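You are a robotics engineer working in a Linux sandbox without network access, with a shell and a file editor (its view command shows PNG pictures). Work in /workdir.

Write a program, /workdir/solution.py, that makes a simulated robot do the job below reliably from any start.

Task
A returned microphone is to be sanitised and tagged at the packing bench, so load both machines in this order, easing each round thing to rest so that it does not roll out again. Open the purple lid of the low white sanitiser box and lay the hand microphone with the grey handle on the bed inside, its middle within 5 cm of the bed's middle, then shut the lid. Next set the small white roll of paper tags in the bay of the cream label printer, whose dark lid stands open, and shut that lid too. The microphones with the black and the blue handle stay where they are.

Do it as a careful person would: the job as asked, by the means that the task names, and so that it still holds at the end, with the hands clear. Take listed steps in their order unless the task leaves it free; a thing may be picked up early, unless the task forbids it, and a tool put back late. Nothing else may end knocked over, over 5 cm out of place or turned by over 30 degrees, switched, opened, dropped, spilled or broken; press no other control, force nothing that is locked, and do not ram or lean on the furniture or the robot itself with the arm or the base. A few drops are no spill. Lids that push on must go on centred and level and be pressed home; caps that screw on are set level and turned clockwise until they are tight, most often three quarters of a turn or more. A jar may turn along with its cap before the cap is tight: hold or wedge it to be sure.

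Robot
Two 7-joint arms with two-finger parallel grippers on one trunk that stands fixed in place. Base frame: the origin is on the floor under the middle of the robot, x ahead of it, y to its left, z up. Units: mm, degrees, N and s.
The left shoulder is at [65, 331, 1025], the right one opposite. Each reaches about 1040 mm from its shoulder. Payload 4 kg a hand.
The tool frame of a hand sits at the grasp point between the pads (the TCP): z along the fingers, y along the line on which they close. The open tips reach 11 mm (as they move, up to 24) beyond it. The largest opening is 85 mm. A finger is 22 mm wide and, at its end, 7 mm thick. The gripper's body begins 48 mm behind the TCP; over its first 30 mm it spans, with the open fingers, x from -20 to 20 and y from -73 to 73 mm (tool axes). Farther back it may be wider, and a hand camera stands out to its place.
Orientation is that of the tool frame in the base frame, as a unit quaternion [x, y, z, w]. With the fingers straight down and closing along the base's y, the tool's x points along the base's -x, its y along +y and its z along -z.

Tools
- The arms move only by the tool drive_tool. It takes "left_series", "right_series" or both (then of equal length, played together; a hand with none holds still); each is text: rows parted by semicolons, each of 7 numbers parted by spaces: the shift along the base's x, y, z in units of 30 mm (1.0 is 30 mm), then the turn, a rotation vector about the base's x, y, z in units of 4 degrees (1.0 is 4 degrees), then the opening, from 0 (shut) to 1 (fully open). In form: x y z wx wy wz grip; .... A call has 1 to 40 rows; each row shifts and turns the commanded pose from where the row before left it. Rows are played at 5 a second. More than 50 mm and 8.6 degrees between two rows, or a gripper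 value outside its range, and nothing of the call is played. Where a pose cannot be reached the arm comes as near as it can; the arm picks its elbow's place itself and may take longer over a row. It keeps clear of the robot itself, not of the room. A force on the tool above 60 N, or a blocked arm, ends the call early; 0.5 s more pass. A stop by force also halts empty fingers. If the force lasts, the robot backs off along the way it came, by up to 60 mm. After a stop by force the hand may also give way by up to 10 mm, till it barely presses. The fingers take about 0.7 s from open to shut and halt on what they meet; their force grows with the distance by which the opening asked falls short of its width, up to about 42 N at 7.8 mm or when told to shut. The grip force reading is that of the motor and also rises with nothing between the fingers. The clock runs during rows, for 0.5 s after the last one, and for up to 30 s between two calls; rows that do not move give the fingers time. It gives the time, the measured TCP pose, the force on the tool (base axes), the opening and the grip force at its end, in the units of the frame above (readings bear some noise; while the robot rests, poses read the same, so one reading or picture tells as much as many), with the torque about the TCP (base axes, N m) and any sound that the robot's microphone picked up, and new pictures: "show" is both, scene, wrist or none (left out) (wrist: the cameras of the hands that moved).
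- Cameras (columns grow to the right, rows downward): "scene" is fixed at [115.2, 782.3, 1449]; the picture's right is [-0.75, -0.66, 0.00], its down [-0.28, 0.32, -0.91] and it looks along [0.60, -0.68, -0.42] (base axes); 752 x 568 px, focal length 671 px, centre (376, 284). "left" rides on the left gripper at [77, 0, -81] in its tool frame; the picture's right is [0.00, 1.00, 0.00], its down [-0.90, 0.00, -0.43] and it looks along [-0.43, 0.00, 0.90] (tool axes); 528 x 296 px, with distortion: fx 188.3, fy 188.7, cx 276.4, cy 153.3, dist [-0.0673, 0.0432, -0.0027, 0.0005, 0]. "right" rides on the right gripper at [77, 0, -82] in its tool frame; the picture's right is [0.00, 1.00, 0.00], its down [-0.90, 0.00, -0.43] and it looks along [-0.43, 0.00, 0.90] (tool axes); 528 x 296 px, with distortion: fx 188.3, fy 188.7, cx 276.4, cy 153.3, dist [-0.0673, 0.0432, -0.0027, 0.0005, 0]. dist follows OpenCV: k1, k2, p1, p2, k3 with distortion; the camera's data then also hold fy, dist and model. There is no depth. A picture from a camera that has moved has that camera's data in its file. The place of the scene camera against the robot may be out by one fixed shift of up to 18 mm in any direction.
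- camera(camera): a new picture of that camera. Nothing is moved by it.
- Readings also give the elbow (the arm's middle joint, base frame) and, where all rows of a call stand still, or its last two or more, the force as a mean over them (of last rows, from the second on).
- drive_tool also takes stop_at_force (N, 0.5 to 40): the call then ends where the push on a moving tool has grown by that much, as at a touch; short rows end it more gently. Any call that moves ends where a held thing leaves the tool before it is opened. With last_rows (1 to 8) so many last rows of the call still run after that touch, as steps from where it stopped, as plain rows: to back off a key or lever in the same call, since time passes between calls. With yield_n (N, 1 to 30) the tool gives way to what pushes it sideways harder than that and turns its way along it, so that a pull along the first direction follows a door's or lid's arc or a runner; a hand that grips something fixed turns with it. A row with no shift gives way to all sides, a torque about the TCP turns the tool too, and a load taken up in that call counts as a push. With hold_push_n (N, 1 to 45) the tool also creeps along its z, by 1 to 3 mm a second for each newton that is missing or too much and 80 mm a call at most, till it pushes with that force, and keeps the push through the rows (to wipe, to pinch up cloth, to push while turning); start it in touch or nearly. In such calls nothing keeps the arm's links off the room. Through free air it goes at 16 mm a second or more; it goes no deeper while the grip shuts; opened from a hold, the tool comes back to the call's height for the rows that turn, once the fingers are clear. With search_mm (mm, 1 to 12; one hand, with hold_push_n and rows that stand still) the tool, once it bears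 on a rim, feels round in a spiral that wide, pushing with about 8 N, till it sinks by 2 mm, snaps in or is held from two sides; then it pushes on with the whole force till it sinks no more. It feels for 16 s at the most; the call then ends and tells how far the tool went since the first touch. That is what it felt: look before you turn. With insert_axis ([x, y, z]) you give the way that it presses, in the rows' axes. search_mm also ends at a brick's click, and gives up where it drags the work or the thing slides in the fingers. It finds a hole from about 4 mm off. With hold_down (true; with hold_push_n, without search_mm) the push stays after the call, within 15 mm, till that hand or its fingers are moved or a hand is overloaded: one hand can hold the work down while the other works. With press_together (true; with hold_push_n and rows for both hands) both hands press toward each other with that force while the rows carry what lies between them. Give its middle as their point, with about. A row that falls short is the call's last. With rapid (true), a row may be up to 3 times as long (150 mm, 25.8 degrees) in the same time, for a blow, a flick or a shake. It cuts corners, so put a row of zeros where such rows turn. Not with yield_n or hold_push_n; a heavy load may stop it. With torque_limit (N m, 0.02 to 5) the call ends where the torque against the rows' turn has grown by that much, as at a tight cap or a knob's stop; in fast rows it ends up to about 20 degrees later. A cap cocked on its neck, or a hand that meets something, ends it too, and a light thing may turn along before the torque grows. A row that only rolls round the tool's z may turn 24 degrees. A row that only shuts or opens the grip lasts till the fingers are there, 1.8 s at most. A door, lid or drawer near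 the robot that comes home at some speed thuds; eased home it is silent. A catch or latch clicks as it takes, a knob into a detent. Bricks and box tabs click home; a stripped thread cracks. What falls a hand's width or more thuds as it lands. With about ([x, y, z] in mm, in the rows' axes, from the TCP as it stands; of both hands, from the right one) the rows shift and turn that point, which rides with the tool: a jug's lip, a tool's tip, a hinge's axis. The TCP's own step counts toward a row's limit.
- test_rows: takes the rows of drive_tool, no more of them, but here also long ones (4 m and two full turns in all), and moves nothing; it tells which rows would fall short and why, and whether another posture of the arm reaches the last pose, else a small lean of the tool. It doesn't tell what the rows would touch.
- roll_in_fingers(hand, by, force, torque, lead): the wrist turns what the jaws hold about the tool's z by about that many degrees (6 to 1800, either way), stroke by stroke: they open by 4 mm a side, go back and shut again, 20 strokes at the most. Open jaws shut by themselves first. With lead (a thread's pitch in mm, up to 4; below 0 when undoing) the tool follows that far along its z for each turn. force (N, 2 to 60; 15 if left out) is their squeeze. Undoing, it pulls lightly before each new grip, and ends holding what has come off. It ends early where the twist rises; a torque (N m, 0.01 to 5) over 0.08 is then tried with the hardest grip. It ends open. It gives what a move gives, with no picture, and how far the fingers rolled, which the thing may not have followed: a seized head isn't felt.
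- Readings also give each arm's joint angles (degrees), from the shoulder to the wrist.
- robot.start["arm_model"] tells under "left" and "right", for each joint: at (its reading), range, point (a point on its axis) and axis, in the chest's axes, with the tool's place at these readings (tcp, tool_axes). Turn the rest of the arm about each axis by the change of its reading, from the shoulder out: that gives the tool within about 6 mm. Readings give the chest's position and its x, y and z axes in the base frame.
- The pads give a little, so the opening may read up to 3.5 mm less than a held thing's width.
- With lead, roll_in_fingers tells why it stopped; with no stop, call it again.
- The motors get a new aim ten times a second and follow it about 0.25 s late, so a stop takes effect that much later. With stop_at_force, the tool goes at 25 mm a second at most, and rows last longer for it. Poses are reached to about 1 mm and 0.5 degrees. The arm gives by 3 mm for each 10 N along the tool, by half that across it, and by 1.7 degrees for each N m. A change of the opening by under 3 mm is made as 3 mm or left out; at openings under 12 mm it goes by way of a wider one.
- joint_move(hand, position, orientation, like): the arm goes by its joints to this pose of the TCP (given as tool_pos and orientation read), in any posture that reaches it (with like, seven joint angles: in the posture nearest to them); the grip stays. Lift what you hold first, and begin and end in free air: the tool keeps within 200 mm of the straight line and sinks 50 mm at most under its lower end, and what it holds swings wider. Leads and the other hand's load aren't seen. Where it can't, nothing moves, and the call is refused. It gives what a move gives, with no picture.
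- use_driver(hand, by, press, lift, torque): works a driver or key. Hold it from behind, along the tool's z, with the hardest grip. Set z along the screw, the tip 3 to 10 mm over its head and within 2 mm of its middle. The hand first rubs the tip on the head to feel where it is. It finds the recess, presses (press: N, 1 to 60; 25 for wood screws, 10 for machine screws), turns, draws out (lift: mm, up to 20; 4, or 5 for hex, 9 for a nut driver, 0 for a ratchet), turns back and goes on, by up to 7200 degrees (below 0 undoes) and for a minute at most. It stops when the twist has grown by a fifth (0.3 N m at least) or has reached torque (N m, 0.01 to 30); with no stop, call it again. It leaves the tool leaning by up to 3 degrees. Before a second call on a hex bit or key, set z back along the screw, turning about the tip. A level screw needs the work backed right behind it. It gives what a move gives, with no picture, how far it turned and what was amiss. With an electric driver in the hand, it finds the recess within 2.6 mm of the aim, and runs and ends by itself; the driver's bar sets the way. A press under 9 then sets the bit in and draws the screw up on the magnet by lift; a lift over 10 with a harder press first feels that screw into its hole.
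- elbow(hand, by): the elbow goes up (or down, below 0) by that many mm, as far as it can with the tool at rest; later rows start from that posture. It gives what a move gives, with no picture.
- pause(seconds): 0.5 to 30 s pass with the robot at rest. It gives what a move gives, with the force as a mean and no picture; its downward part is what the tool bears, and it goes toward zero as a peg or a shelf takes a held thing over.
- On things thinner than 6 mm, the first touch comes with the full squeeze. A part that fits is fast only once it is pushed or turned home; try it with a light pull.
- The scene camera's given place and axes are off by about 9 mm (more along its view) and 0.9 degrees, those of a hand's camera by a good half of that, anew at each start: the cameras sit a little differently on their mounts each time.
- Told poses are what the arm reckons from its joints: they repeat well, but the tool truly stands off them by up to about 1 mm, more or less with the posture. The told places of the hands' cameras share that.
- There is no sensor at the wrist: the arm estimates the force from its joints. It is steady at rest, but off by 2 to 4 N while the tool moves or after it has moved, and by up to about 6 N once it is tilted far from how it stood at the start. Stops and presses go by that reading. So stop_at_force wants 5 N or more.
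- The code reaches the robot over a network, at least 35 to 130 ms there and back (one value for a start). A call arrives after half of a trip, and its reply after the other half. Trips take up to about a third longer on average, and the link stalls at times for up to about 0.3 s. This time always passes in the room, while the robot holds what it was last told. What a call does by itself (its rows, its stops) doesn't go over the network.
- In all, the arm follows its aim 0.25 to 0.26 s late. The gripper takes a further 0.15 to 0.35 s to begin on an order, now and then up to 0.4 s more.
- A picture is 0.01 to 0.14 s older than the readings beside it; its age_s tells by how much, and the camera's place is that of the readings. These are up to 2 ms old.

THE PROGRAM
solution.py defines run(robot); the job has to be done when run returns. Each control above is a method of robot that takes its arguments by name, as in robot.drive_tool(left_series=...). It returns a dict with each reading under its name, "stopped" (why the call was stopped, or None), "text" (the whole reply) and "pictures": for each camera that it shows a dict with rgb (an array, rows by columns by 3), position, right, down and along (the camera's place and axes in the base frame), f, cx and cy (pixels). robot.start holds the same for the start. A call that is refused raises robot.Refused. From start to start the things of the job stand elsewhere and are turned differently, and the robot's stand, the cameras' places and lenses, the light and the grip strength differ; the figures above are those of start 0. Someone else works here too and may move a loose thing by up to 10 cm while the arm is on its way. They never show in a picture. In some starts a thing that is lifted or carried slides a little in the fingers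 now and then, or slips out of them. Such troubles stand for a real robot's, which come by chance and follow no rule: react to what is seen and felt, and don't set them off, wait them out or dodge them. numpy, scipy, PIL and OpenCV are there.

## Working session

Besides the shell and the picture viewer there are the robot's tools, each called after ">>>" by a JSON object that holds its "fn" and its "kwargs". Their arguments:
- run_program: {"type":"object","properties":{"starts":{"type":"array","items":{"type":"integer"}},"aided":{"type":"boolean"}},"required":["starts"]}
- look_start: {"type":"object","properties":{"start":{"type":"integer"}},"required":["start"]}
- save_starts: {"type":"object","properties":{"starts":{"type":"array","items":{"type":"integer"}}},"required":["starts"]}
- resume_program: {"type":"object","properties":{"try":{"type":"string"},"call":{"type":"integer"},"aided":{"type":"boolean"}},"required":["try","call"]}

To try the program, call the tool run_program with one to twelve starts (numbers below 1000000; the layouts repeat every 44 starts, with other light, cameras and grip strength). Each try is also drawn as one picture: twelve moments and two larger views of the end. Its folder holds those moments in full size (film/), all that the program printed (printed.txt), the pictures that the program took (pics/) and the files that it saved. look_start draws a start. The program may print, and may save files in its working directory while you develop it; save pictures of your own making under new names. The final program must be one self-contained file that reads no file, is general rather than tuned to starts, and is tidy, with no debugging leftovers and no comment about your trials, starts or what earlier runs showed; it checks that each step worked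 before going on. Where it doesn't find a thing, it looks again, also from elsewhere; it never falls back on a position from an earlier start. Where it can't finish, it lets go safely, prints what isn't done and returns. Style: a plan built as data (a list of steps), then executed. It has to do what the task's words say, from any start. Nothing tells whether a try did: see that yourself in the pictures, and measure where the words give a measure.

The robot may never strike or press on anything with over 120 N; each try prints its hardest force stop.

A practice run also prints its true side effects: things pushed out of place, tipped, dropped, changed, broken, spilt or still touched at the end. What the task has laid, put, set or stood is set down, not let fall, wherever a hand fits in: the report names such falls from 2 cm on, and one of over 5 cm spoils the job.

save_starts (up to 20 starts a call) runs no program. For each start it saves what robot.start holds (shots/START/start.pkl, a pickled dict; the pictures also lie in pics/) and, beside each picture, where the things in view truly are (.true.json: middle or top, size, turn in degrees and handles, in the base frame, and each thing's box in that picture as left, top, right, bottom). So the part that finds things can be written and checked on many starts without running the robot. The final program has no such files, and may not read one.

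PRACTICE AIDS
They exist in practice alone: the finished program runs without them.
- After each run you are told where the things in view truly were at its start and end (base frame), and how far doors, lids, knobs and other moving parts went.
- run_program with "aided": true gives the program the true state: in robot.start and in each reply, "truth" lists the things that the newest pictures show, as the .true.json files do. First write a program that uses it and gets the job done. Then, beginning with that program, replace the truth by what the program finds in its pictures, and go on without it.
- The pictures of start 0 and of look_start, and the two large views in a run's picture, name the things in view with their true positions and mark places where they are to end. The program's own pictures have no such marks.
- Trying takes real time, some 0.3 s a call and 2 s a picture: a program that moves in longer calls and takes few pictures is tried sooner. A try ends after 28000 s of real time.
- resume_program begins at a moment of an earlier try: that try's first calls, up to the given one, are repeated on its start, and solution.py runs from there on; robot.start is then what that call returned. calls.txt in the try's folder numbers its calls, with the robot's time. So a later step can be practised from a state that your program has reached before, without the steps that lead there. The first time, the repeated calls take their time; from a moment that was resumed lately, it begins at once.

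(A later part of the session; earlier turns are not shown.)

>>> {"fn": "run_program", "kwargs": {"starts": [88,94,91,92,93,89], "aided": true}}

```text
start 88: the program ran to its end; ended at 514 s after 289 calls; force stops 0; side effects: none; picture: runs/024_start88/film.png
truly, at the start (base frame, mm): microphone sanitiser lid middle [879.0, 410.0, 966.0], turned to -0.0 degrees (shut 0.0, open 100.0); hand microphone middle [662.0, 389.0, 902.0], turned -76.0 degrees; tag roll middle [568.0, -9.0, 895.0], turned 15.0 degrees; label printer roll bay top [900.0, -130.0, 942.0], turned -90.0 degrees; label printer lid middle [986.0, -130.0, 992.0], turned to 100.0 degrees (shut 0.0, open 100.0); battery pack middle [500.0, 200.0, 890.0], turned -90.0 degrees; battery pack middle [500.0, 90.0, 890.0], turned -80.0 degrees; hand microphone middle [490.0, 431.0, 902.0], turned -80.0 degrees; field recorder  switch middle [619.0, 160.0, 919.0], turned to -7.0 degrees (shut -7.0, open 7.0); hand microphone middle [560.0, 441.0, 902.0], turned -85.0 degrees; field recorder record key middle [626.0, 95.0, 917.0], slid to -0.0 (shut 0.0, open 3.0); uncrimped badge middle [510.0, -270.0, 883.0], turned -90.0 degrees; field recorder middle [707.0, 121.0, 904.0], turned -86.0 degrees; field recorder battery lid middle [731.0, 123.0, 936.0], turned to -0.0 degrees (shut 0.0, open 100.0); uncrimped badge middle [510.0, -340.0, 883.0], turned -90.0 degrees
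truly, at the end (base frame, mm): microphone sanitiser lid middle [879.0, 410.0, 966.0], turned to -0.0 degrees (shut 0.0, open 100.0); hand microphone middle [662.0, 389.0, 902.0], turned -76.0 degrees; tag roll middle [899.0, -129.0, 957.0], turned -106.0 degrees; label printer roll bay top [900.0, -130.0, 942.0], turned -90.0 degrees; label printer lid middle [897.0, -130.0, 971.0], turned to -0.0 degrees (shut 0.0, open 100.0); battery pack middle [500.0, 200.0, 890.0], turned -90.0 degrees; uncrimped badge middle [510.0, -270.0, 883.0], turned -90.0 degrees; uncrimped badge middle [510.0, -340.0, 883.0], turned -90.0 degrees; hand microphone middle [490.0, 431.0, 902.0], turned -80.0 degrees; field recorder  switch middle [619.0, 160.0, 919.0], turned to -7.0 degrees (shut -7.0, open 7.0); battery pack middle [500.0, 90.0, 890.0], turned -80.0 degrees; uncrimped badge middle [510.0, -410.0, 883.0], turned -90.0 degrees; badge press lever middle [758.0, -370.0, 1120.0], turned to -42.0 degrees (shut -42.0, open 0.0); hand microphone middle [560.0, 441.0, 902.0], turned -85.0 degrees; field recorder record key middle [626.0, 95.0, 917.0], slid to -0.0 (shut 0.0, open 3.0); field recorder battery lid middle [731.0, 123.0, 936.0], turned to -0.0 degrees (shut 0.0, open 100.0)
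truly, parts that move: microphone sanitiser lid turns from 0 (shut) to 100 (open) degrees: -0 at the start, -0 to -0 on the way, -0 at the end; label printer lid turns from 0 (shut) to 100 (open) degrees: 100 at the start, -0 to 100 on the way, -0 at the end; field recorder  switch turns from -7 (shut) to 7 (open) degrees: -7 at the start, -7 to -7 on the way, -7 at the end; field recorder record key slides from 0 (shut) to 3 (open) mm: -0 at the start, -0 to -0 on the way, -0 at the end; field recorder battery lid turns from 0 (shut) to 100 (open) degrees: -0 at the start, -0 to -0 on the way, -0 at the end; badge press lever turns from -42 (shut) to 0 (open) degrees: -42 at the start, -42 to -42 on the way, -42 at the end; label printer print key slides from 0 (shut) to 3 (open) mm: -0 at the start, -0 to -0 on the way, -0 at the end; label printer power switch turns from -7 (shut) to 7 (open) degrees: -7 at the start, -7 to -7 on the way, -7 at the end
Could not set the tag roll in the bay: INJECTED at -296 -16.
Could not see that the tag roll lies the right way up: it slipped out of the right hand.
Could not set the tag roll in the bay: it slipped out of the right hand.
Could not set the tag roll in the bay: INJECTED at -303 -23.
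Could not set the tag roll in the bay: it slipped out of the right hand.
Could not set the tag roll in the bay: INJECTED at -241 49.
Could not set the tag roll in the bay: it slipped out of the right hand.
Both machines are loaded and shut.

start 94: the program ran to its end; ended at 763 s after 363 calls; force stops 0; side effects: none; picture: runs/024_start94/film.png
truly, at the start (base frame, mm): microphone sanitiser lid middle [879.0, 460.0, 966.0], turned to -0.0 degrees (shut 0.0, open 100.0); hand microphone middle [637.0, 527.0, 902.0], turned 83.0 degrees; tag roll middle [550.0, 27.0, 895.0], turned 160.0 degrees; label printer roll bay top [900.0, -80.0, 942.0], turned -90.0 degrees; label printer lid middle [986.0, -80.0, 992.0], turned to 100.0 degrees (shut 0.0, open 100.0); battery pack middle [500.0, 140.0, 890.0], turned -80.0 degrees; uncrimped badge middle [510.0, -220.0, 883.0], turned -90.0 degrees; field recorder record key middle [626.0, 145.0, 917.0], slid to -0.0 (shut 0.0, open 3.0); field recorder  switch middle [619.0, 210.0, 919.0], turned to -7.0 degrees (shut -7.0, open 7.0); battery pack middle [500.0, 250.0, 890.0], turned -90.0 degrees; label printer print key middle [770.0, -100.0, 942.0], slid to -0.0 (shut 0.0, open 3.0); label printer power switch middle [780.0, -25.0, 944.0], turned to -7.0 degrees (shut -7.0, open 7.0); uncrimped badge middle [510.0, -290.0, 883.0], turned -90.0 degrees; badge press lever middle [758.0, -320.0, 1120.0], turned to -42.0 degrees (shut -42.0, open 0.0); field recorder battery lid middle [731.0, 173.0, 936.0], turned to -0.0 degrees (shut 0.0, open 100.0); field recorder middle [707.0, 171.0, 904.0], turned -86.0 degrees
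truly, at the end (base frame, mm): microphone sanitiser lid middle [879.0, 460.0, 966.0], turned to -0.0 degrees (shut 0.0, open 100.0); hand microphone middle [637.0, 527.0, 902.0], turned 83.0 degrees; tag roll middle [900.0, -74.0, 957.0], turned 162.0 degrees; label printer roll bay top [901.0, -78.0, 942.0], turned -89.0 degrees; label printer lid middle [898.0, -78.0, 971.0], turned to -0.0 degrees (shut 0.0, open 100.0); battery pack middle [500.0, 250.0, 890.0], turned -90.0 degrees; uncrimped badge middle [510.0, -220.0, 883.0], turned -90.0 degrees; uncrimped badge middle [510.0, -290.0, 883.0], turned -90.0 degrees; battery pack middle [500.0, 140.0, 890.0], turned -80.0 degrees; field recorder  switch middle [619.0, 210.0, 919.0], turned to -7.0 degrees (shut -7.0, open 7.0); uncrimped badge middle [510.0, -360.0, 883.0], turned -90.0 degrees; badge press lever middle [758.0, -320.0, 1120.0], turned to -42.0 degrees (shut -42.0, open 0.0); field recorder record key middle [626.0, 145.0, 917.0], slid to -0.0 (shut 0.0, open 3.0); hand microphone middle [490.0, 481.0, 902.0], turned -80.0 degrees; hand microphone middle [560.0, 491.0, 902.0], turned -85.0 degrees; field recorder middle [707.0, 171.0, 904.0], turned -86.0 degrees
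truly, parts that move: microphone sanitiser lid turns from 0 (shut) to 100 (open) degrees: -0 at the start, -0 to -0 on the way, -0 at the end; label printer lid turns from 0 (shut) to 100 (open) degrees: 100 at the start, -0 to 100 on the way, -0 at the end; field recorder record key slides from 0 (shut) to 3 (open) mm: -0 at the start, -0 to -0 on the way, -0 at the end; field recorder  switch turns from -7 (shut) to 7 (open) degrees: -7 at the start, -7 to -7 on the way, -7 at the end; label printer print key slides from 0 (shut) to 3 (open) mm: -0 at the start, -0 to -0 on the way, -0 at the end; label printer power switch turns from -7 (shut) to 7 (open) degrees: -7 at the start, -7 to -7 on the way, -7 at the end; badge press lever turns from -42 (shut) to 0 (open) degrees: -42 at the start, -42 to -42 on the way, -42 at the end; field recorder battery lid turns from 0 (shut) to 100 (open) degrees: -0 at the start, -0 to -0 on the way, -0 at the end
Could not set the tag roll in the bay: INJECTED at -259 44.
Could not see that the tag roll lies the right way up: the tag roll is no longer where it was seen.
Could not see that the tag roll lies the right way up: the tag roll is no longer where it was seen.
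Could not set the tag roll in the bay: INJECTED at -256 -35.
Could not set the tag roll in the bay: INJECTED at -240 -29.
Both machines are loaded and shut.

start 91: the program ran to its end; ended at 573 s after 273 calls; force stops 0; side effects: none; picture: runs/024_start91/film.png
truly, at the start (base frame, mm): microphone sanitiser lid middle [911.0, -331.0, 966.0], turned to -0.0 degrees (shut 0.0, open 100.0); hand microphone middle [746.0, -164.0, 902.0], turned 32.0 degrees; tag roll middle [308.0, -538.0, 895.0], turned -105.0 degrees; label printer roll bay top [545.0, -728.0, 942.0], turned -135.0 degrees; label printer lid middle [606.0, -789.0, 992.0], turned to 100.0 degrees (shut 0.0, open 100.0); label printer print key middle [439.0, -650.0, 942.0], slid to -0.0 (shut 0.0, open 3.0); label printer power switch middle [499.0, -604.0, 944.0], turned to -7.0 degrees (shut -7.0, open 7.0); badge press lever middle [275.0, -798.0, 1120.0], turned to -42.0 degrees (shut -42.0, open 0.0); field recorder record key middle [510.0, -375.0, 917.0], slid to -0.0 (shut 0.0, open 3.0); uncrimped badge middle [170.0, -551.0, 883.0], turned -135.0 degrees; battery pack middle [495.0, -212.0, 890.0], turned -135.0 degrees; label printer middle [481.0, -664.0, 914.0], turned -135.0 degrees; field recorder battery lid middle [604.0, -430.0, 936.0], turned to -0.0 degrees (shut 0.0, open 100.0); battery pack middle [417.0, -290.0, 890.0], turned -125.0 degrees; field recorder middle [586.0, -414.0, 904.0], turned -131.0 degrees; field recorder  switch middle [551.0, -324.0, 919.0], turned to -7.0 degrees (shut -7.0, open 7.0)
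truly, at the end (base frame, mm): microphone sanitiser lid middle [911.0, -331.0, 966.0], turned to -0.0 degrees (shut 0.0, open 100.0); hand microphone middle [746.0, -164.0, 902.0], turned 32.0 degrees; microphone sanitiser bed top [912.0, -332.0, 920.0], turned -135.0 degrees; label printer roll bay top [546.0, -728.0, 942.0], turned -135.0 degrees; label printer lid middle [544.0, -726.0, 971.0], turned to -0.0 degrees (shut 0.0, open 100.0); battery pack middle [417.0, -290.0, 890.0], turned -125.0 degrees; field recorder  switch middle [551.0, -324.0, 919.0], turned to -7.0 degrees (shut -7.0, open 7.0); battery pack middle [495.0, -212.0, 890.0], turned -135.0 degrees; field recorder record key middle [510.0, -375.0, 917.0], slid to -0.0 (shut 0.0, open 3.0); field recorder battery lid middle [604.0, -430.0, 936.0], turned to -0.0 degrees (shut 0.0, open 100.0); field recorder middle [586.0, -414.0, 904.0], turned -131.0 degrees; hand microphone middle [651.0, -41.0, 902.0], turned -125.0 degrees; hand microphone middle [708.0, -84.0, 902.0], turned -130.0 degrees; label printer power switch middle [499.0, -605.0, 944.0], turned to -7.0 degrees (shut -7.0, open 7.0)
truly, parts that move: microphone sanitiser lid turns from 0 (shut) to 100 (open) degrees: -0 at the start, -0 to -0 on the way, -0 at the end; label printer lid turns from 0 (shut) to 100 (open) degrees: 100 at the start, -0 to 100 on the way, -0 at the end; label printer print key slides from 0 (shut) to 3 (open) mm: -0 at the start, -0 to -0 on the way, -0 at the end; label printer power switch turns from -7 (shut) to 7 (open) degrees: -7 at the start, -7 to -7 on the way, -7 at the end; badge press lever turns from -42 (shut) to 0 (open) degrees: -42 at the start, -42 to -42 on the way, -42 at the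 end; field recorder record key slides from 0 (shut) to 3 (open) mm: -0 at the start, -0 to -0 on the way, -0 at the end; field recorder battery lid turns from 0 (shut) to 100 (open) degrees: -0 at the start, -0 to -0 on the way, -0 at the end; field recorder  switch turns from -7 (shut) to 7 (open) degrees: -7 at the start, -7 to -7 on the way, -7 at the end
Could not set the tag roll in the bay: the fingers met something on the way down.
Could not set the tag roll in the bay: INJECTED at -276 -35.
Could not set the tag roll in the bay: INJECTED at -273 31.
Could not set the tag roll in the bay: INJECTED at -267 -25.
Both machines are loaded and shut.

start 92: the program ran to its end; ended at 466 s after 225 calls; force stops 0; side effects: none; picture: runs/024_start92/film.png
truly, at the start (base frame, mm): microphone sanitiser lid middle [876.0, -367.0, 966.0], turned to -0.0 degrees (shut 0.0, open 100.0); hand microphone middle [729.0, -162.0, 902.0], turned -135.0 degrees; tag roll middle [260.0, -532.0, 895.0], turned 83.0 degrees; label printer roll bay top [509.0, -764.0, 942.0], turned -135.0 degrees; label printer lid middle [570.0, -825.0, 992.0], turned to 100.0 degrees (shut 0.0, open 100.0); field recorder record key middle [474.0, -410.0, 917.0], slid to -0.0 (shut 0.0, open 3.0); battery pack middle [382.0, -325.0, 890.0], turned -125.0 degrees; label printer power switch middle [463.0, -640.0, 944.0], turned to -7.0 degrees (shut -7.0, open 7.0); label printer print key middle [403.0, -686.0, 942.0], slid to -0.0 (shut 0.0, open 3.0); field recorder  switch middle [516.0, -360.0, 919.0], turned to -7.0 degrees (shut -7.0, open 7.0); battery pack middle [460.0, -247.0, 890.0], turned -135.0 degrees; field recorder battery lid middle [568.0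, -465.0, 936.0], turned to -0.0 degrees (shut 0.0, open 100.0); uncrimped badge middle [134.0, -587.0, 883.0], turned -135.0 degrees; hand microphone middle [616.0, -77.0, 902.0], turned -125.0 degrees; field recorder middle [550.0, -449.0, 904.0], turned -131.0 degrees; badge press lever middle [239.0, -833.0, 1120.0], turned to -42.0 degrees (shut -42.0, open 0.0)
truly, at the end (base frame, mm): microphone sanitiser lid middle [876.0, -367.0, 966.0], turned to -0.0 degrees (shut 0.0, open 100.0); hand microphone middle [729.0, -162.0, 902.0], turned -135.0 degrees; microphone sanitiser bed top [877.0, -368.0, 920.0], turned -135.0 degrees; label printer roll bay top [509.0, -762.0, 942.0], turned -136.0 degrees; label printer lid middle [507.0, -760.0, 971.0], turned to -0.0 degrees (shut 0.0, open 100.0); battery pack middle [460.0, -247.0, 890.0], turned -135.0 degrees; field recorder  switch middle [516.0, -360.0, 919.0], turned to -7.0 degrees (shut -7.0, open 7.0); battery pack middle [382.0, -325.0, 890.0], turned -125.0 degrees; field recorder record key middle [474.0, -410.0, 917.0], slid to -0.0 (shut 0.0, open 3.0); field recorder battery lid middle [568.0, -465.0, 936.0], turned to -0.0 degrees (shut 0.0, open 100.0); field recorder middle [550.0, -449.0, 904.0], turned -131.0 degrees; hand microphone middle [616.0, -77.0, 902.0], turned -125.0 degrees; hand microphone middle [673.0, -120.0, 902.0], turned -130.0 degrees; microphone sanitiser start key middle [746.0, -336.0, 922.0], slid to -0.0 (shut 0.0, open 3.0)
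truly, parts that move: microphone sanitiser lid turns from 0 (shut) to 100 (open) degrees: -0 at the start, -0 to -0 on the way, -0 at the end; label printer lid turns from 0 (shut) to 100 (open) degrees: 100 at the start, -0 to 100 on the way, -0 at the end; field recorder record key slides from 0 (shut) to 3 (open) mm: -0 at the start, -0 to -0 on the way, -0 at the end; label printer power switch turns from -7 (shut) to 7 (open) degrees: -7 at the start, -7 to -7 on the way, -7 at the end; label printer print key slides from 0 (shut) to 3 (open) mm: -0 at the start, -0 to -0 on the way, -0 at the end; field recorder  switch turns from -7 (shut) to 7 (open) degrees: -7 at the start, -7 to -7 on the way, -7 at the end; field recorder battery lid turns from 0 (shut) to 100 (open) degrees: -0 at the start, -0 to -0 on the way, -0 at the end; badge press lever turns from -42 (shut) to 0 (open) degrees: -42 at the start, -42 to -42 on the way, -42 at the end
Could not set the tag roll in the bay: INJECTED at -245 -50.
Could not set the tag roll in the bay: INJECTED at -299 18.
Could not set the tag roll in the bay: INJECTED at -240 35.
Both machines are loaded and shut.

start 93: the program ran to its end; ended at 520 s after 247 calls; force stops 0; side effects: tag roll tipped; tag roll was dropped, not set down; tag roll was let fall 6 cm into its place; picture: runs/024_start93/film.png
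truly, at the start (base frame, mm): microphone sanitiser lid middle [367.0, 876.0, 966.0], turned to -0.0 degrees (shut 0.0, open 100.0); hand microphone middle [227.0, 686.0, 902.0], turned -44.0 degrees; tag roll middle [430.0, 346.0, 895.0], turned 34.0 degrees; label printer roll bay top [764.0, 509.0, 942.0], turned -45.0 degrees; label printer lid middle [825.0, 570.0, 992.0], turned to 100.0 degrees (shut 0.0, open 100.0); field recorder  switch middle [360.0, 515.0, 919.0], turned to -7.0 degrees (shut -7.0, open 7.0); field recorder record key middle [410.0, 474.0, 917.0], slid to -0.0 (shut 0.0, open 3.0); field recorder battery lid middle [465.0, 568.0, 936.0], turned to -0.0 degrees (shut 0.0, open 100.0); battery pack middle [325.0, 382.0, 890.0], turned -35.0 degrees; battery pack middle [248.0, 460.0, 890.0], turned -45.0 degrees; field recorder middle [450.0, 550.0, 904.0], turned -41.0 degrees; microphone sanitiser start key middle [336.0, 746.0, 922.0], slid to -0.0 (shut 0.0, open 3.0); label printer power switch middle [640.0, 463.0, 944.0], turned to -7.0 degrees (shut -7.0, open 7.0); uncrimped badge middle [587.0, 134.0, 883.0], turned -45.0 degrees; hand microphone middle [120.0, 672.0, 902.0], turned -40.0 degrees; hand microphone middle [77.0, 616.0, 902.0], turned -35.0 degrees
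truly, at the end (base frame, mm): microphone sanitiser lid middle [367.0, 876.0, 966.0], turned to -0.0 degrees (shut 0.0, open 100.0); hand microphone middle [227.0, 686.0, 902.0], turned -44.0 degrees; tag roll middle [579.0, 421.0, 911.0], turned 40.0 degrees; label printer roll bay top [764.0, 509.0, 942.0], turned -45.0 degrees; label printer lid middle [825.0, 570.0, 992.0], turned to 100.0 degrees (shut 0.0, open 100.0); battery pack middle [325.0, 382.0, 890.0], turned -35.0 degrees; field recorder record key middle [410.0, 474.0, 917.0], slid to -0.0 (shut 0.0, open 3.0); uncrimped badge middle [587.0, 134.0, 883.0], turned -45.0 degrees; field recorder  switch middle [360.0, 515.0, 919.0], turned to -7.0 degrees (shut -7.0, open 7.0); label printer power switch middle [640.0, 463.0, 944.0], turned to -7.0 degrees (shut -7.0, open 7.0); label printer print key middle [686.0, 403.0, 942.0], slid to -0.0 (shut 0.0, open 3.0); battery pack middle [248.0, 460.0, 890.0], turned -45.0 degrees; field recorder battery lid middle [465.0, 568.0, 936.0], turned to -0.0 degrees (shut 0.0, open 100.0); uncrimped badge middle [636.0, 85.0, 883.0], turned -45.0 degrees; field recorder middle [450.0, 550.0, 904.0], turned -41.0 degrees; badge press lever middle [833.0, 239.0, 1120.0], turned to -42.0 degrees (shut -42.0, open 0.0)
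truly, parts that move: microphone sanitiser lid turns from 0 (shut) to 100 (open) degrees: -0 at the start, -0 to -0 on the way, -0 at the end; label printer lid turns from 0 (shut) to 100 (open) degrees: 100 at the start, 100 to 100 on the way, 100 at the end; field recorder  switch turns from -7 (shut) to 7 (open) degrees: -7 at the start, -7 to -7 on the way, -7 at the end; field recorder record key slides from 0 (shut) to 3 (open) mm: -0 at the start, -0 to -0 on the way, -0 at the end; field recorder battery lid turns from 0 (shut) to 100 (open) degrees: -0 at the start, -0 to -0 on the way, -0 at the end; microphone sanitiser start key slides from 0 (shut) to 3 (open) mm: -0 at the start, -0 to -0 on the way, -0 at the end; label printer power switch turns from -7 (shut) to 7 (open) degrees: -7 at the start, -7 to -7 on the way, -7 at the end; label printer print key slides from 0 (shut) to 3 (open) mm: -0 at the start, -0 to -0 on the way, -0 at the end
Could not set the tag roll in the bay: INJECTED at -280 29.
Could not see that the tag roll lies the right way up: the fingers met something on the way down.
Could not see that the tag roll lies the right way up: the fingers met something on the way down.
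Could not see that the tag roll lies the right way up: the fingers met something on the way down.
Could not see that the tag roll lies the right way up: the fingers met something on the way down.
Could not see that the tag roll lies the right way up: the fingers met something on the way down.
Could not see that the tag roll lies the right way up: the fingers met something on the way down.
Not done: see that the tag roll lies the right way up; set the tag roll in the bay; shut the printer's lid; draw the hand clear of the printer.

start 89: the program ran to its end; ended at 692 s after 351 calls; force stops 0; side effects: none; picture: runs/024_start89/film.png
truly, at the start (base frame, mm): microphone sanitiser lid middle [879.0, 410.0, 966.0], turned to -0.0 degrees (shut 0.0, open 100.0); hand microphone middle [651.0, 442.0, 902.0], turned -75.0 degrees; tag roll middle [579.0, -67.0, 895.0], turned -33.0 degrees; label printer roll bay top [900.0, -130.0, 942.0], turned -90.0 degrees; label printer lid middle [986.0, -130.0, 992.0], turned to 100.0 degrees (shut 0.0, open 100.0); battery pack middle [500.0, 200.0, 890.0], turned -90.0 degrees; battery pack middle [500.0, 90.0, 890.0], turned -80.0 degrees; hand microphone middle [490.0, 431.0, 902.0], turned -80.0 degrees; field recorder  switch middle [619.0, 160.0, 919.0], turned to -7.0 degrees (shut -7.0, open 7.0); field recorder record key middle [626.0, 95.0, 917.0], slid to -0.0 (shut 0.0, open 3.0); hand microphone middle [560.0, 441.0, 902.0], turned -85.0 degrees; uncrimped badge middle [510.0, -270.0, 883.0], turned -90.0 degrees; field recorder middle [707.0, 121.0, 904.0], turned -86.0 degrees; field recorder battery lid middle [731.0, 123.0, 936.0], turned to -0.0 degrees (shut 0.0, open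 100.0); uncrimped badge middle [510.0, -340.0, 883.0], turned -90.0 degrees
truly, at the end (base frame, mm): microphone sanitiser lid middle [879.0, 410.0, 966.0], turned to -0.0 degrees (shut 0.0, open 100.0); hand microphone middle [651.0, 442.0, 902.0], turned -75.0 degrees; tag roll middle [900.0, -129.0, 957.0], turned 3.0 degrees; label printer roll bay top [900.0, -130.0, 942.0], turned -90.0 degrees; label printer lid middle [897.0, -130.0, 971.0], turned to -0.0 degrees (shut 0.0, open 100.0); battery pack middle [500.0, 200.0, 890.0], turned -90.0 degrees; uncrimped badge middle [510.0, -270.0, 883.0], turned -90.0 degrees; uncrimped badge middle [510.0, -340.0, 883.0], turned -90.0 degrees; hand microphone middle [490.0, 431.0, 902.0], turned -80.0 degrees; field recorder  switch middle [619.0, 160.0, 919.0], turned to -7.0 degrees (shut -7.0, open 7.0); battery pack middle [500.0, 90.0, 890.0], turned -80.0 degrees; uncrimped badge middle [510.0, -410.0, 883.0], turned -90.0 degrees; badge press lever middle [758.0, -370.0, 1120.0], turned to -42.0 degrees (shut -42.0, open 0.0); hand microphone middle [560.0, 441.0, 902.0], turned -85.0 degrees; field recorder record key middle [626.0, 95.0, 917.0], slid to -0.0 (shut 0.0, open 3.0); field recorder battery lid middle [731.0, 123.0, 936.0], turned to -0.0 degrees (shut 0.0, open 100.0)
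truly, parts that move: microphone sanitiser lid turns from 0 (shut) to 100 (open) degrees: -0 at the start, -0 to -0 on the way, -0 at the end; label printer lid turns from 0 (shut) to 100 (open) degrees: 100 at the start, -0 to 100 on the way, -0 at the end; field recorder  switch turns from -7 (shut) to 7 (open) degrees: -7 at the start, -7 to -7 on the way, -7 at the end; field recorder record key slides from 0 (shut) to 3 (open) mm: -0 at the start, -0 to -0 on the way, -0 at the end; field recorder battery lid turns from 0 (shut) to 100 (open) degrees: -0 at the start, -0 to -0 on the way, -0 at the end; badge press lever turns from -42 (shut) to 0 (open) degrees: -42 at the start, -42 to -42 on the way, -42 at the end; label printer print key slides from 0 (shut) to 3 (open) mm: -0 at the start, -0 to -0 on the way, -0 at the end; label printer power switch turns from -7 (shut) to 7 (open) degrees: -7 at the start, -7 to -7 on the way, -7 at the end
Could not set the tag roll in the bay: the tag roll is no longer where it was seen.
Could not set the tag roll in the bay: INJECTED at -275 26.
Could not set the tag roll in the bay: INJECTED at -265 29.
Could not set the tag roll in the bay: it slipped out of the right hand.
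Could not set the tag roll in the bay: INJECTED at -269 -40.
Could not see that the tag roll lies the right way up: it slipped out of the right hand.
Both machines are loaded and shut.
```

```bash
cd /workdir; for s in 93 94 91; do echo == $s; grep -h "Could\|grip hold\|sight at\|follow\|reach" runs/024_start$s/log.txt | cut -c1-175 | head -48; done
```

```text
== 93
   sight at 431.8 349.1 895.0 yaw 44 tilt 0 ERR 3.5 1.0 0.0 yaw 0 true tilt 0 T0 cpu 1.1 | 0.96(432 349 895) 0.46(453 467 900) 0.43(393 493 895) 0.40(629 374 895)
   sight at 431.8 349.1 895.0 yaw 44 tilt 0 ERR 3.4 1.0 0.0 yaw 0 true tilt 0 T0 cpu 1.0 | 0.98(432 349 895) 0.49(623 360 923) 0.49(424 467 895) 0.43(631 372 898)
   grip hold -0.7 4.0 15.3 take lean 26 hd -80 cost 3.4 put lean 26 hd -50 cost 3.1 cpu 0.1
#30 pic 8 left bring.take.follow
   follow 1.00 1.00 1.00 moved 3.0 at 428.9 348.4 895.0 yaw 44 tilt 0 ERR 0.9 2.5 -0.0 yaw 0 true tilt 0
#31 t60 ld bring.take.reach p 426.7 351.7 909.6 F -0 -2 -0 w 80.4 0 j 18 14 48 132 -57 41 109 el 165 303 1431  
#33 pic 9 left bring.take.follow
   follow 1.00 1.00 1.00 moved 1.7 at 430.6 348.4 895.0 yaw 44 tilt 0 ERR 2.1 1.3 -0.0 yaw 0 true tilt 0
Could not set the tag roll in the bay: INJECTED at -280 29.
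   sight at 581.0 420.3 910.6 yaw 129 tilt 0 ERR -1.7 -1.1 -0.4 yaw 0 true tilt 90 T1 cpu 1.0 | 0.97(581 420 911) 0.70(610 355 897) 0.70(315 354 911) 0.68(676 354 973)
   grip hold 0.0 5.2 9.0 take lean 30 hd -95 cost 114.8 put lean 0 hd -90 cost 0.8 cpu 0.0
#68 pic 17 left bring.take.follow
   follow 0.92 moved 5.7 at 579.1 425.7 910.6 yaw 130 tilt 0 ERR 3.6 -3.1 -0.4 yaw 0 true tilt 90
#71 pic 18 left bring.take.follow
   follow 0.96 moved 0.2 at 578.9 425.6 910.6 yaw 130 tilt 0 ERR 3.6 -2.9 -0.4 yaw 0 true tilt 90
#72 t141 ld bring.take.reach p 571.2 418.4 930.3 F -2 0 1 w 80.4 1 j -18 25 -27 110 57 38 3 el 227 392 1406 stopped in row 8 (left hand): the force on the tool changed by as m
Could not see that the tag roll lies the right way up: the fingers met something on the way down.
   sight at 581.2 420.6 910.6 yaw 129 tilt 0 ERR -1.7 -1.5 -0.4 yaw 0 true tilt 90 T1 cpu 1.0 | 0.97(581 421 911) 0.68(315 355 911) 0.68(677 355 973) 0.66(610 355 911)
   grip hold 0.0 5.2 9.0 take lean 30 hd -95 cost 114.8 put lean 0 hd -90 cost 0.8 cpu 0.0
#103 pic 26 left bring.take.follow
   follow 0.98 moved 5.6 at 579.0 425.7 910.6 yaw 130 tilt 0 ERR 3.6 -3.1 -0.4 yaw 0 true tilt 90
#106 pic 27 left bring.take.follow
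   follow 0.94 moved 0.2 at 578.9 425.5 910.6 yaw 130 tilt 0 ERR 3.5 -2.9 -0.4 yaw 0 true tilt 90
#107 t215 ld bring.take.reach p 572.7 418.4 929.9 F -2 -0 1 w 80.8 1 j -17 25 -26 110 59 38 0 el 228 388 1406 stopped in row 8 (left hand): the force on the tool changed by as
Could not see that the tag roll lies the right way up: the fingers met something on the way down.
   sight at 581.0 420.3 910.6 yaw 129 tilt 0 ERR -1.8 -1.1 -0.4 yaw 0 true tilt 90 T1 cpu 1.0 | 0.97(581 420 911) 0.76(443 454 908) 0.71(677 354 973) 0.55(319 350 911)
   grip hold 0.0 5.2 9.0 take lean 30 hd 85 cost 117.9 put lean 0 hd -90 cost 0.8 cpu 0.0
#138 pic 35 left bring.take.follow
   follow 0.92 moved 3.3 at 579.9 423.4 910.6 yaw 130 tilt 0 ERR 1.2 -2.2 -0.4 yaw 0 true tilt 90
#139 t290 ld bring.take.reach p 574.3 417.1 929.4 F -2 -1 3 w 80.8 0 j -3 23 -6 110 47 32 -171 el 226 343 1411 stopped in row 8 (left hand): the force on the tool changed by a
Could not see that the tag roll lies the right way up: the fingers met something on the way down.
   sight at 581.3 420.4 910.6 yaw 129 tilt 0 ERR -1.9 -1.4 -0.4 yaw 0 true tilt 90 T1 cpu 1.0 | 0.93(581 420 911) 0.73(608 352 900) 0.71(676 354 973) 0.57(616 349 937)
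   grip hold 0.0 5.2 9.0 take lean 30 hd -95 cost 114.8 put lean 0 hd -90 cost 0.8 cpu 0.0
#170 pic 43 left bring.take.follow
   follow 0.94 moved 5.6 at 578.9 425.5 910.6 yaw 130 tilt 0 ERR 3.5 -2.8 -0.4 yaw 0 true tilt 90
#173 pic 44 left bring.take.follow
   follow 0.92 moved 0.2 at 578.9 425.7 910.6 yaw 130 tilt 0 ERR 3.7 -3.0 -0.4 yaw 0 true tilt 90
#174 t363 ld bring.take.reach p 573.4 421.5 929.7 F -2 1 1 w 80.4 0 j -17 25 -25 110 58 38 1 el 229 387 1406 stopped in row 9 (left hand): the force on the tool changed by as 
Could not see that the tag roll lies the right way up: the fingers met something on the way down.
   sight at 580.7 420.3 910.6 yaw 129 tilt 0 ERR -1.7 -0.9 -0.4 yaw 0 true tilt 90 T1 cpu 1.1 | 0.97(581 420 911) 0.63(609 371 903) 0.50(616 348 937) 0.50(624 352 911)
   grip hold 0.0 5.2 9.0 take lean 30 hd 85 cost 117.9 put lean 0 hd -90 cost 0.8 cpu 0.0
#205 pic 52 left bring.take.follow
   follow 0.90 moved 3.1 at 579.7 423.2 910.6 yaw 131 tilt 0 ERR 1.2 -2.0 -0.4 yaw 0 true tilt 90
#206 t437 ld bring.take.reach p 573.1 417.4 929.4 F -3 1 3 w 80.8 2 j -4 24 -8 110 48 33 -172 el 227 347 1411 stopped in row 9 (left hand): the force on the tool changed by as
Could not see that the tag roll lies the right way up: the fingers met something on the way down.
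   sight at 581.1 420.6 910.6 yaw 129 tilt 0 ERR -1.6 -1.3 -0.4 yaw 0 true tilt 90 T1 cpu 1.0 | 0.97(581 421 911) 0.60(445 451 916) 0.55(319 350 911) 0.50(624 352 911)
   grip hold 0.0 5.2 9.0 take lean 30 hd -94 cost 114.8 put lean 0 hd -90 cost 0.8 cpu 0.0
#237 pic 60 left bring.take.follow
== 94
   sight at 548.5 26.8 895.0 yaw 1 tilt 0 ERR -1.5 -0.1 0.0 yaw 0 true tilt 0 T0 cpu 1.0 | 0.99(549 27 895) 0.38(620 178 895) 0.31(659 125 902) 0.31(730 -37 956)
   sight at 548.5 26.9 895.0 yaw 1 tilt 0 ERR -1.5 -0.1 0.0 yaw 0 true tilt 0 T0 cpu 1.0 | 1.00(548 27 895) 0.32(622 133 895) 0.29(615 201 895) 0.25(624 113 889)
   grip hold -6.1 -3.5 15.1 take lean 41 hd 30 cost 4.2 put lean 41 hd 20 cost 4.2 cpu 0.1
#30 pic 8 right bring.take.follow
   follow 0.98 1.00 1.00 moved 2.3 at 550.6 27.7 895.0 yaw 1 tilt 0 ERR 0.6 0.7 -0.0 yaw 0 true tilt 0
#31 t65 rd bring.take.reach p 543.8 23.1 910.0 F -2 0 2 w 81.3 0 j 11 36 -40 112 103 26 -100 el 301 -291 1368  
#33 pic 9 right bring.take.follow
   follow 1.00 1.00 1.00 moved 1.3 at 551.8 27.2 895.0 yaw 1 tilt 0 ERR 1.8 0.2 -0.0 yaw 0 true tilt 0
Could not set the tag roll in the bay: INJECTED at -259 44.
   sight at 676.3 -7.7 904.1 yaw -0 tilt 25 ERR 0.3 -2.7 -6.9 yaw 0 true tilt 90 T2 cpu 0.9 | 0.83(676 -8 904) 0.45(711 -81 895) 0.30(771 -50 895) 0.29(712 -89 921)
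   grip hold -3.0 -3.6 15.4 take lean 12 hd 53 cost 1.7 put lean 29 hd 20 cost 3.0 cpu 0.1
#68 pic 17 right bring.take.follow
   follow 0.47 moved 2.2 None true [([676.0, -5.0, 911.0], -178.0, 90)]
Could not see that the tag roll lies the right way up: the tag roll is no longer where it was seen.
   sight at 675.5 -5.1 896.5 yaw -0 tilt 20 ERR -0.5 -0.1 -14.5 yaw 0 true tilt 90 T2 cpu 0.9 | 0.78(675 -5 897) 0.46(771 -21 907) 0.45(881 -86 970) 0.45(711 -82 895)
   grip hold -3.5 -2.0 15.3 take lean 16 hd 34 cost 1.7 put lean 26 hd 20 cost 2.7 cpu 0.1
#99 pic 25 right bring.take.follow
   follow 0.44 moved 6.8 None true [([676.0, -5.0, 911.0], -178.0, 90)]
Could not see that the tag roll lies the right way up: the tag roll is no longer where it was seen.
   sight at 674.6 -2.7 910.6 yaw 93 tilt 0 ERR 2.4 1.3 -0.4 yaw 0 true tilt 90 T1 cpu 1.0 | 1.00(675 -3 911) 0.74(681 -76 897) 0.73(712 -75 903) 0.71(709 -76 904)
   grip hold 0.0 1.8 10.2 take lean 10 hd 92 cost 2.3 put lean 0 hd 90 cost 1.3 cpu 0.0
#130 pic 33 right bring.take.follow
   follow 1.00 moved 4.3 at 677.8 -5.5 910.6 yaw 93 tilt 0 ERR -0.6 -1.8 -0.4 yaw 0 true tilt 90
#131 t286 rd bring.take.reach p 677.7 -5.8 920.1 F -2 0 2 w 80.4 0 j 15 61 -50 44 49 81 45 el 414 -241 1234  
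#133 pic 34 right bring.take.follow
   follow 1.00 moved 1.0 at 678.8 -5.5 910.6 yaw 93 tilt 0 ERR -0.6 -2.8 -0.4 yaw 0 true tilt 90
   follow 1.00 moved 2.4 at 563.9 -85.7 1004.4 yaw 93 tilt 10 ERR -0.8 -1.9 -1.6 yaw 0 true tilt 90
#144 t311 rd right_load.tumble.reach p 561.2 -98.6 918.6 F -1 2 3 w 80.4 0 j -39 73 -79 92 22 44 68 el 366 -589 1153  
   sight at 561.7 -82.8 895.0 yaw 1 tilt 0 ERR 0.7 1.2 0.0 yaw 0 true tilt 180 T2 cpu 0.9 | 1.00(562 -83 895) 0.48(628 139 892) 0.48(710 -76 895) 0.47(619 202 902)
   grip hold -2.7 -1.0 15.0 take lean 20 hd 20 cost 2.1 put lean 20 hd 20 cost 2.1 cpu 0.1
#175 pic 43 right bring.take.follow
   follow 1.00 moved 1.0 at 562.2 -83.6 895.0 yaw 1 tilt 0 ERR 1.2 0.3 0.0 yaw 0 true tilt 180
#176 t383 rd bring.take.reach p 558.2 -83.8 909.7 F -1 -1 2 w 80.4 0 j 3 34 -37 98 38 39 -38 el 293 -324 1375  
#178 pic 44 right bring.take.follow
   follow 0.98 moved 1.0 at 563.0 -84.3 895.0 yaw 1 tilt 0 ERR 2.0 -0.3 -0.0 yaw 0 true tilt 180
   follow 1.00 moved 1.4 at 561.3 -84.8 988.7 yaw 1 tilt 1 ERR 1.3 -0.8 -1.3 yaw 0 true tilt 180
#189 t408 rd right_load.tumble.reach p 560.6 -98.3 903.8 F -3 2 2 w 80.8 0 j -39 80 -85 92 34 47 60 el 374 -599 1104  
#194 t423 rd right_load.tumble.reach p 561.1 -99.4 919.1 F -2 3 0 w 80.8 0 j -39 76 -82 91 28 46 64 el 369 -594 1133  
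   sight at 561.5 -84.2 895.0 yaw 1 tilt 0 ERR 0.5 0.8 0.0 yaw 0 true tilt 0 T0 cpu 1.0 | 1.00(561 -84 895) 0.38(661 131 895) 0.35(624 133 895) 0.27(615 202 895)
   sight at 561.5 -84.2 895.0 yaw 1 tilt 0 ERR 0.5 0.8 0.0 yaw 0 true tilt 0 T0 cpu 1.0 | 1.00(561 -84 895) 0.46(622 137 892) 0.31(660 131 895) 0.31(727 -37 958)
   grip hold -6.6 -2.4 15.1 take lean 41 hd 20 cost 4.2 put lean 41 hd 20 cost 4.2 cpu 0.1
#210 pic 48 right bring.take.follow
   follow 0.81 1.00 1.00 moved 0.3 at 561.5 -84.6 895.0 yaw 1 tilt 0 ERR 0.5 0.4 -0.0 yaw 0 true tilt 0
#211 t453 rd bring.take.reach p 554.6 -87.2 909.6 F -2 1 4 w 80.4 0 j 14 27 -20 121 121 16 -124 el 243 -291 1402  
#213 pic 49 right bring.take.follow
   follow 1.00 1.00 1.00 moved 1.1 at 562.3 -85.3 895.0 yaw 1 tilt 0 ERR 1.2 -0.3 -0.0 yaw 0 true tilt 0
Could not set the tag roll in the bay: INJECTED at -256 -35.
   sight at 692.1 -155.2 910.6 yaw 91 tilt 0 ERR 4.7 -1.2 -0.4 yaw 0 true tilt 90 T1 cpu 0.9 | 0.93(692 -155 911) 0.72(678 -120 937) 0.61(707 -77 911) 0.58(707 -76 911)
== 91
   sight at 310.5 -536.1 895.0 yaw -44 tilt 0 ERR 0.5 3.0 0.0 yaw 0 true tilt 0 T0 cpu 1.2 | 1.00(310 -536 895) 0.46(594 -366 899) 0.41(502 -382 895) 0.36(527 -346 898)
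   sight at 310.5 -536.1 895.0 yaw -44 tilt 0 ERR 0.5 3.1 0.0 yaw 0 true tilt 0 T0 cpu 1.1 | 1.00(310 -536 895) 0.44(547 -324 895) 0.39(498 -407 896) 0.38(243 -342 906)
   grip hold -2.0 3.5 15.3 take lean 26 hd -60 cost 3.9 put lean 26 hd 0 cost 2.7 cpu 0.1
#30 pic 8 right bring.take.follow
   follow 1.00 1.00 1.00 moved 1.8 at 309.1 -537.2 895.0 yaw -44 tilt 0 ERR 0.3 1.3 -0.0 yaw 0 true tilt 0
#31 t62 rd bring.take.reach p 311.7 -526.4 925.7 F -1 -0 4 w 81.6 1 j -6 11 8 127 34 48 -114 el 142 -345 1437 stopped in row 9 (right hand): the force on the tool changed by a
Could not set the tag roll in the bay: the fingers met something on the way down.
   sight at 256.8 -527.9 895.0 yaw -44 tilt 0 ERR 1.2 2.8 0.0 yaw 0 true tilt 0 T0 cpu 1.0 | 1.00(257 -528 895) 0.42(529 -348 895) 0.39(502 -380 895) 0.36(526 -409 895)
   sight at 256.8 -527.8 895.0 yaw -44 tilt 0 ERR 1.2 2.8 0.0 yaw 0 true tilt 0 T0 cpu 1.1 | 1.00(257 -528 895) 0.37(529 -348 895) 0.37(499 -383 895) 0.34(527 -409 895)
   grip hold -0.7 4.0 15.3 take lean 26 hd -80 cost 4.2 put lean 26 hd 0 cost 2.7 cpu 0.1
#47 pic 11 right bring.take.follow
   follow 1.00 1.00 1.00 moved 1.7 at 255.2 -528.4 895.0 yaw -44 tilt 0 ERR 0.5 1.3 -0.0 yaw 0 true tilt 0
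#48 t92 rd bring.take.reach p 256.5 -524.0 910.5 F 1 -1 0 w 80.3 0 j -29 13 -14 129 36 53 -135 el 140 -380 1435  
#50 pic 12 right bring.take.follow
   follow 1.00 1.00 1.00 moved 0.7 at 254.6 -528.4 895.0 yaw -44 tilt 0 ERR 0.0 0.8 -0.0 yaw 0 true tilt 0
Could not set the tag roll in the bay: INJECTED at -276 -35.
   sight at 349.9 -598.4 906.9 yaw -44 tilt 42 ERR 0.1 -0.4 -5.1 yaw 0 true tilt 43 T0 cpu 2.4 | 0.93(350 -598 907) 0.41(546 -719 965) 0.40(492 -586 895) 0.37(366 -605 921)
   sight at 349.2 -598.0 906.0 yaw -44 tilt 42 ERR -0.6 -0.6 -6.0 yaw 0 true tilt 43 T0 cpu 2.4 | 0.92(349 -598 906) 0.41(492 -585 895) 0.35(366 -605 921) 0.26(437 -643 895)
   grip hold -1.1 6.3 15.2 take lean 8 hd -82 cost 2.4 put lean 38 hd 10 cost 3.9 cpu 0.1
#94 pic 23 right bring.take.follow
   follow 1.00 1.00 1.00 moved 7.2 at 351.5 -597.6 912.9 yaw -44 tilt 44 ERR 0.8 1.3 0.9 yaw 0 true tilt 43
#97 pic 24 right bring.take.follow
   follow 1.00 1.00 1.00 moved 0.4 at 351.7 -597.8 913.1 yaw -44 tilt 45 ERR 1.1 1.3 1.1 yaw 0 true tilt 43
#98 t192 rd bring.take.reach p 347.3 -601.4 927.8 F -1 -2 0 w 80.3 0 j 100 -18 147 114 3 45 -81 el 100 -452 1426  
#100 pic 25 right bring.take.follow
   follow 1.00 1.00 1.00 moved 2.1 at 351.3 -596.9 911.4 yaw -44 tilt 44 ERR 0.2 1.8 -0.6 yaw 0 true tilt 43
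Could not set the tag roll in the bay: INJECTED at -273 31.
   sight at 432.3 -517.6 910.6 yaw 46 tilt 0 ERR 3.4 1.5 -0.4 yaw 0 true tilt 90 T1 cpu 1.0 | 1.00(432 -518 911) 0.70(394 -639 973) 0.69(392 -570 897) 0.63(412 -589 911)
   grip hold 0.0 -1.8 10.2 take lean 10 hd 90 cost 2.4 put lean 0 hd 90 cost 1.6 cpu 0.0
#135 pic 33 right bring.take.follow
   follow 1.00 moved 2.3 at 431.8 -519.8 910.6 yaw 46 tilt 0 ERR 1.4 0.3 -0.4 yaw 0 true tilt 90
#136 t290 rd bring.take.reach p 430.7 -521.3 921.6 F 2 -1 3 w 80.3 1 j -19 29 16 94 -10 68 84 el 251 -401 1393  
#138 pic 34 right bring.take.follow
   follow 1.00 moved 0.8 at 432.5 -520.1 910.6 yaw 47 tilt 0 ERR 1.7 -0.5 -0.4 yaw 0 true tilt 90
   follow 1.00 moved 2.4 at 305.0 -488.7 1002.4 yaw 47 tilt 9 ERR 0.9 -0.6 -0.6 yaw 0 true tilt 90
#149 t315 rd right_load.tumble.reach p 295.0 -498.2 919.0 F -0 -2 2 w 80.3 0 j -67 32 18 124 -48 78 166 el 143 -542 1379  
   sight at 304.2 -487.5 895.0 yaw -44 tilt 0 ERR 0.6 2.6 0.0 yaw 0 true tilt 180 T2 cpu 0.8 | 1.00(304 -488 895) 0.52(398 -576 914) 0.50(414 -592 895) 0.47(504 -385 897)
   grip hold -0.5 -2.9 15.0 take lean 20 hd 80 cost 3.4 put lean 20 hd 80 cost 3.4 cpu 0.1
#180 pic 43 right bring.take.follow
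   follow 1.00 moved 0.8 at 303.9 -488.3 895.0 yaw -44 tilt 0 ERR 0.9 1.9 0.0 yaw 0 true tilt 180
#181 t389 rd bring.take.reach p 300.9 -490.0 910.0 F 1 1 3 w 80.3 0 j 61 -44 84 132 37 48 37 el -69 -587 1332  
#183 pic 44 right bring.take.follow
   follow 1.00 moved 1.2 at 305.0 -488.8 895.0 yaw -44 tilt 0 ERR 2.0 2.2 0.0 yaw 0 true tilt 180
   follow 0.97 moved 0.9 at 304.1 -489.4 989.7 yaw -44 tilt 0 ERR 1.1 1.9 0.7 yaw 0 true tilt 180
#194 t413 rd right_load.tumble.reach p 294.7 -497.8 903.3 F 0 -3 2 w 80.7 0 j 51 -84 86 125 35 58 64 el -194 -662 1075  
#199 t427 rd right_load.tumble.reach p 294.8 -499.1 919.3 F 1 0 1 w 80.3 0 j 51 -83 84 125 33 59 64 el -196 -659 1083  
   sight at 304.0 -487.4 895.0 yaw -44 tilt 0 ERR -0.4 1.8 0.0 yaw 0 true tilt 0 T0 cpu 1.0 | 1.00(304 -487 895) 0.45(500 -380 895) 0.32(542 -329 895) 0.27(526 -410 895)
   sight at 303.9 -487.4 895.0 yaw -44 tilt 0 ERR -0.5 1.8 0.0 yaw 0 true tilt 0 T0 cpu 1.0 | 1.00(304 -487 895) 0.42(525 -410 895) 0.35(243 -338 895) 0.34(543 -328 895)
```

```bash
cd /workdir; grep -h "sight at.* T[12] " runs/0[12]*/log.txt | sed -E 's/.*true tilt ([0-9]+) (T[12]) cpu [0-9.]+ \| ([0-9.]+).*/\2 \1 \3/' | sort | uniq -c | awk '{printf "%s x%s tilt %s sup %s; ", $2,$1,$3,$4}'; echo; grep -n "width" src/e_models.py src/f_job.py
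```

```text
T1 x1 tilt 90 sup 0.92; T1 x2 tilt 90 sup 0.93; T1 x5 tilt 90 sup 0.96; T1 x7 tilt 90 sup 0.97; T1 x6 tilt 90 sup 1.00; T2 x1 tilt 180 sup 0.93; T2 x13 tilt 180 sup 1.00; T2 x1 tilt 32 sup 1.00; T2 x1 tilt 90 sup 0.78; T2 x1 tilt 90 sup 0.83; 
src/e_models.py:28:    width: float  # between the pads
src/e_models.py:122:    width=31, grips=list(microphone_grips()), spins=range(-36, 37, 4), is_wanted=has_grey_handle, sure=0.67)
src/e_models.py:129:    width=61.5, grips=list(roll_grips()), spins=range(0, 360, 10),
src/f_job.py:194:        corners = tool.place(hand_corners(self.thing.width, self.thing.width + spare))
src/f_job.py:206:        ys = self.thing.width / 2 + np.array([12, 18, 26])
src/f_job.py:207:        spots = tool.place(list(product((-13, 0, 13), [*ys, *-ys], [fingertip(self.thing.width)])))
src/f_job.py:242:        hand, width = self.hand, self.thing.width
src/f_job.py:243:        hand.grip(width - 12)
src/f_job.py:244:        if not -6 < hand.width - width < 5:
src/f_job.py:245:            raise Trouble(f"the fingers shut to {hand.width:.0f} mm")
src/f_job.py:253:            hand.move(lying.carry(hold).backed(75), speed=CARRY, opening=self.thing.width + SPARE)
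src/f_job.py:303:        hand, width = self.hand, self.thing.width
src/f_job.py:308:            return tool_pose(self.pose.place(TURNING_PLACE + height * Z), axes, (fingertip(width) - 3) * Z)
src/f_job.py:310:        hand.move(tool(aloft, start).backed(50), opening=width + SPARE)
src/f_job.py:317:            hand.grip(width + SPARE)
```

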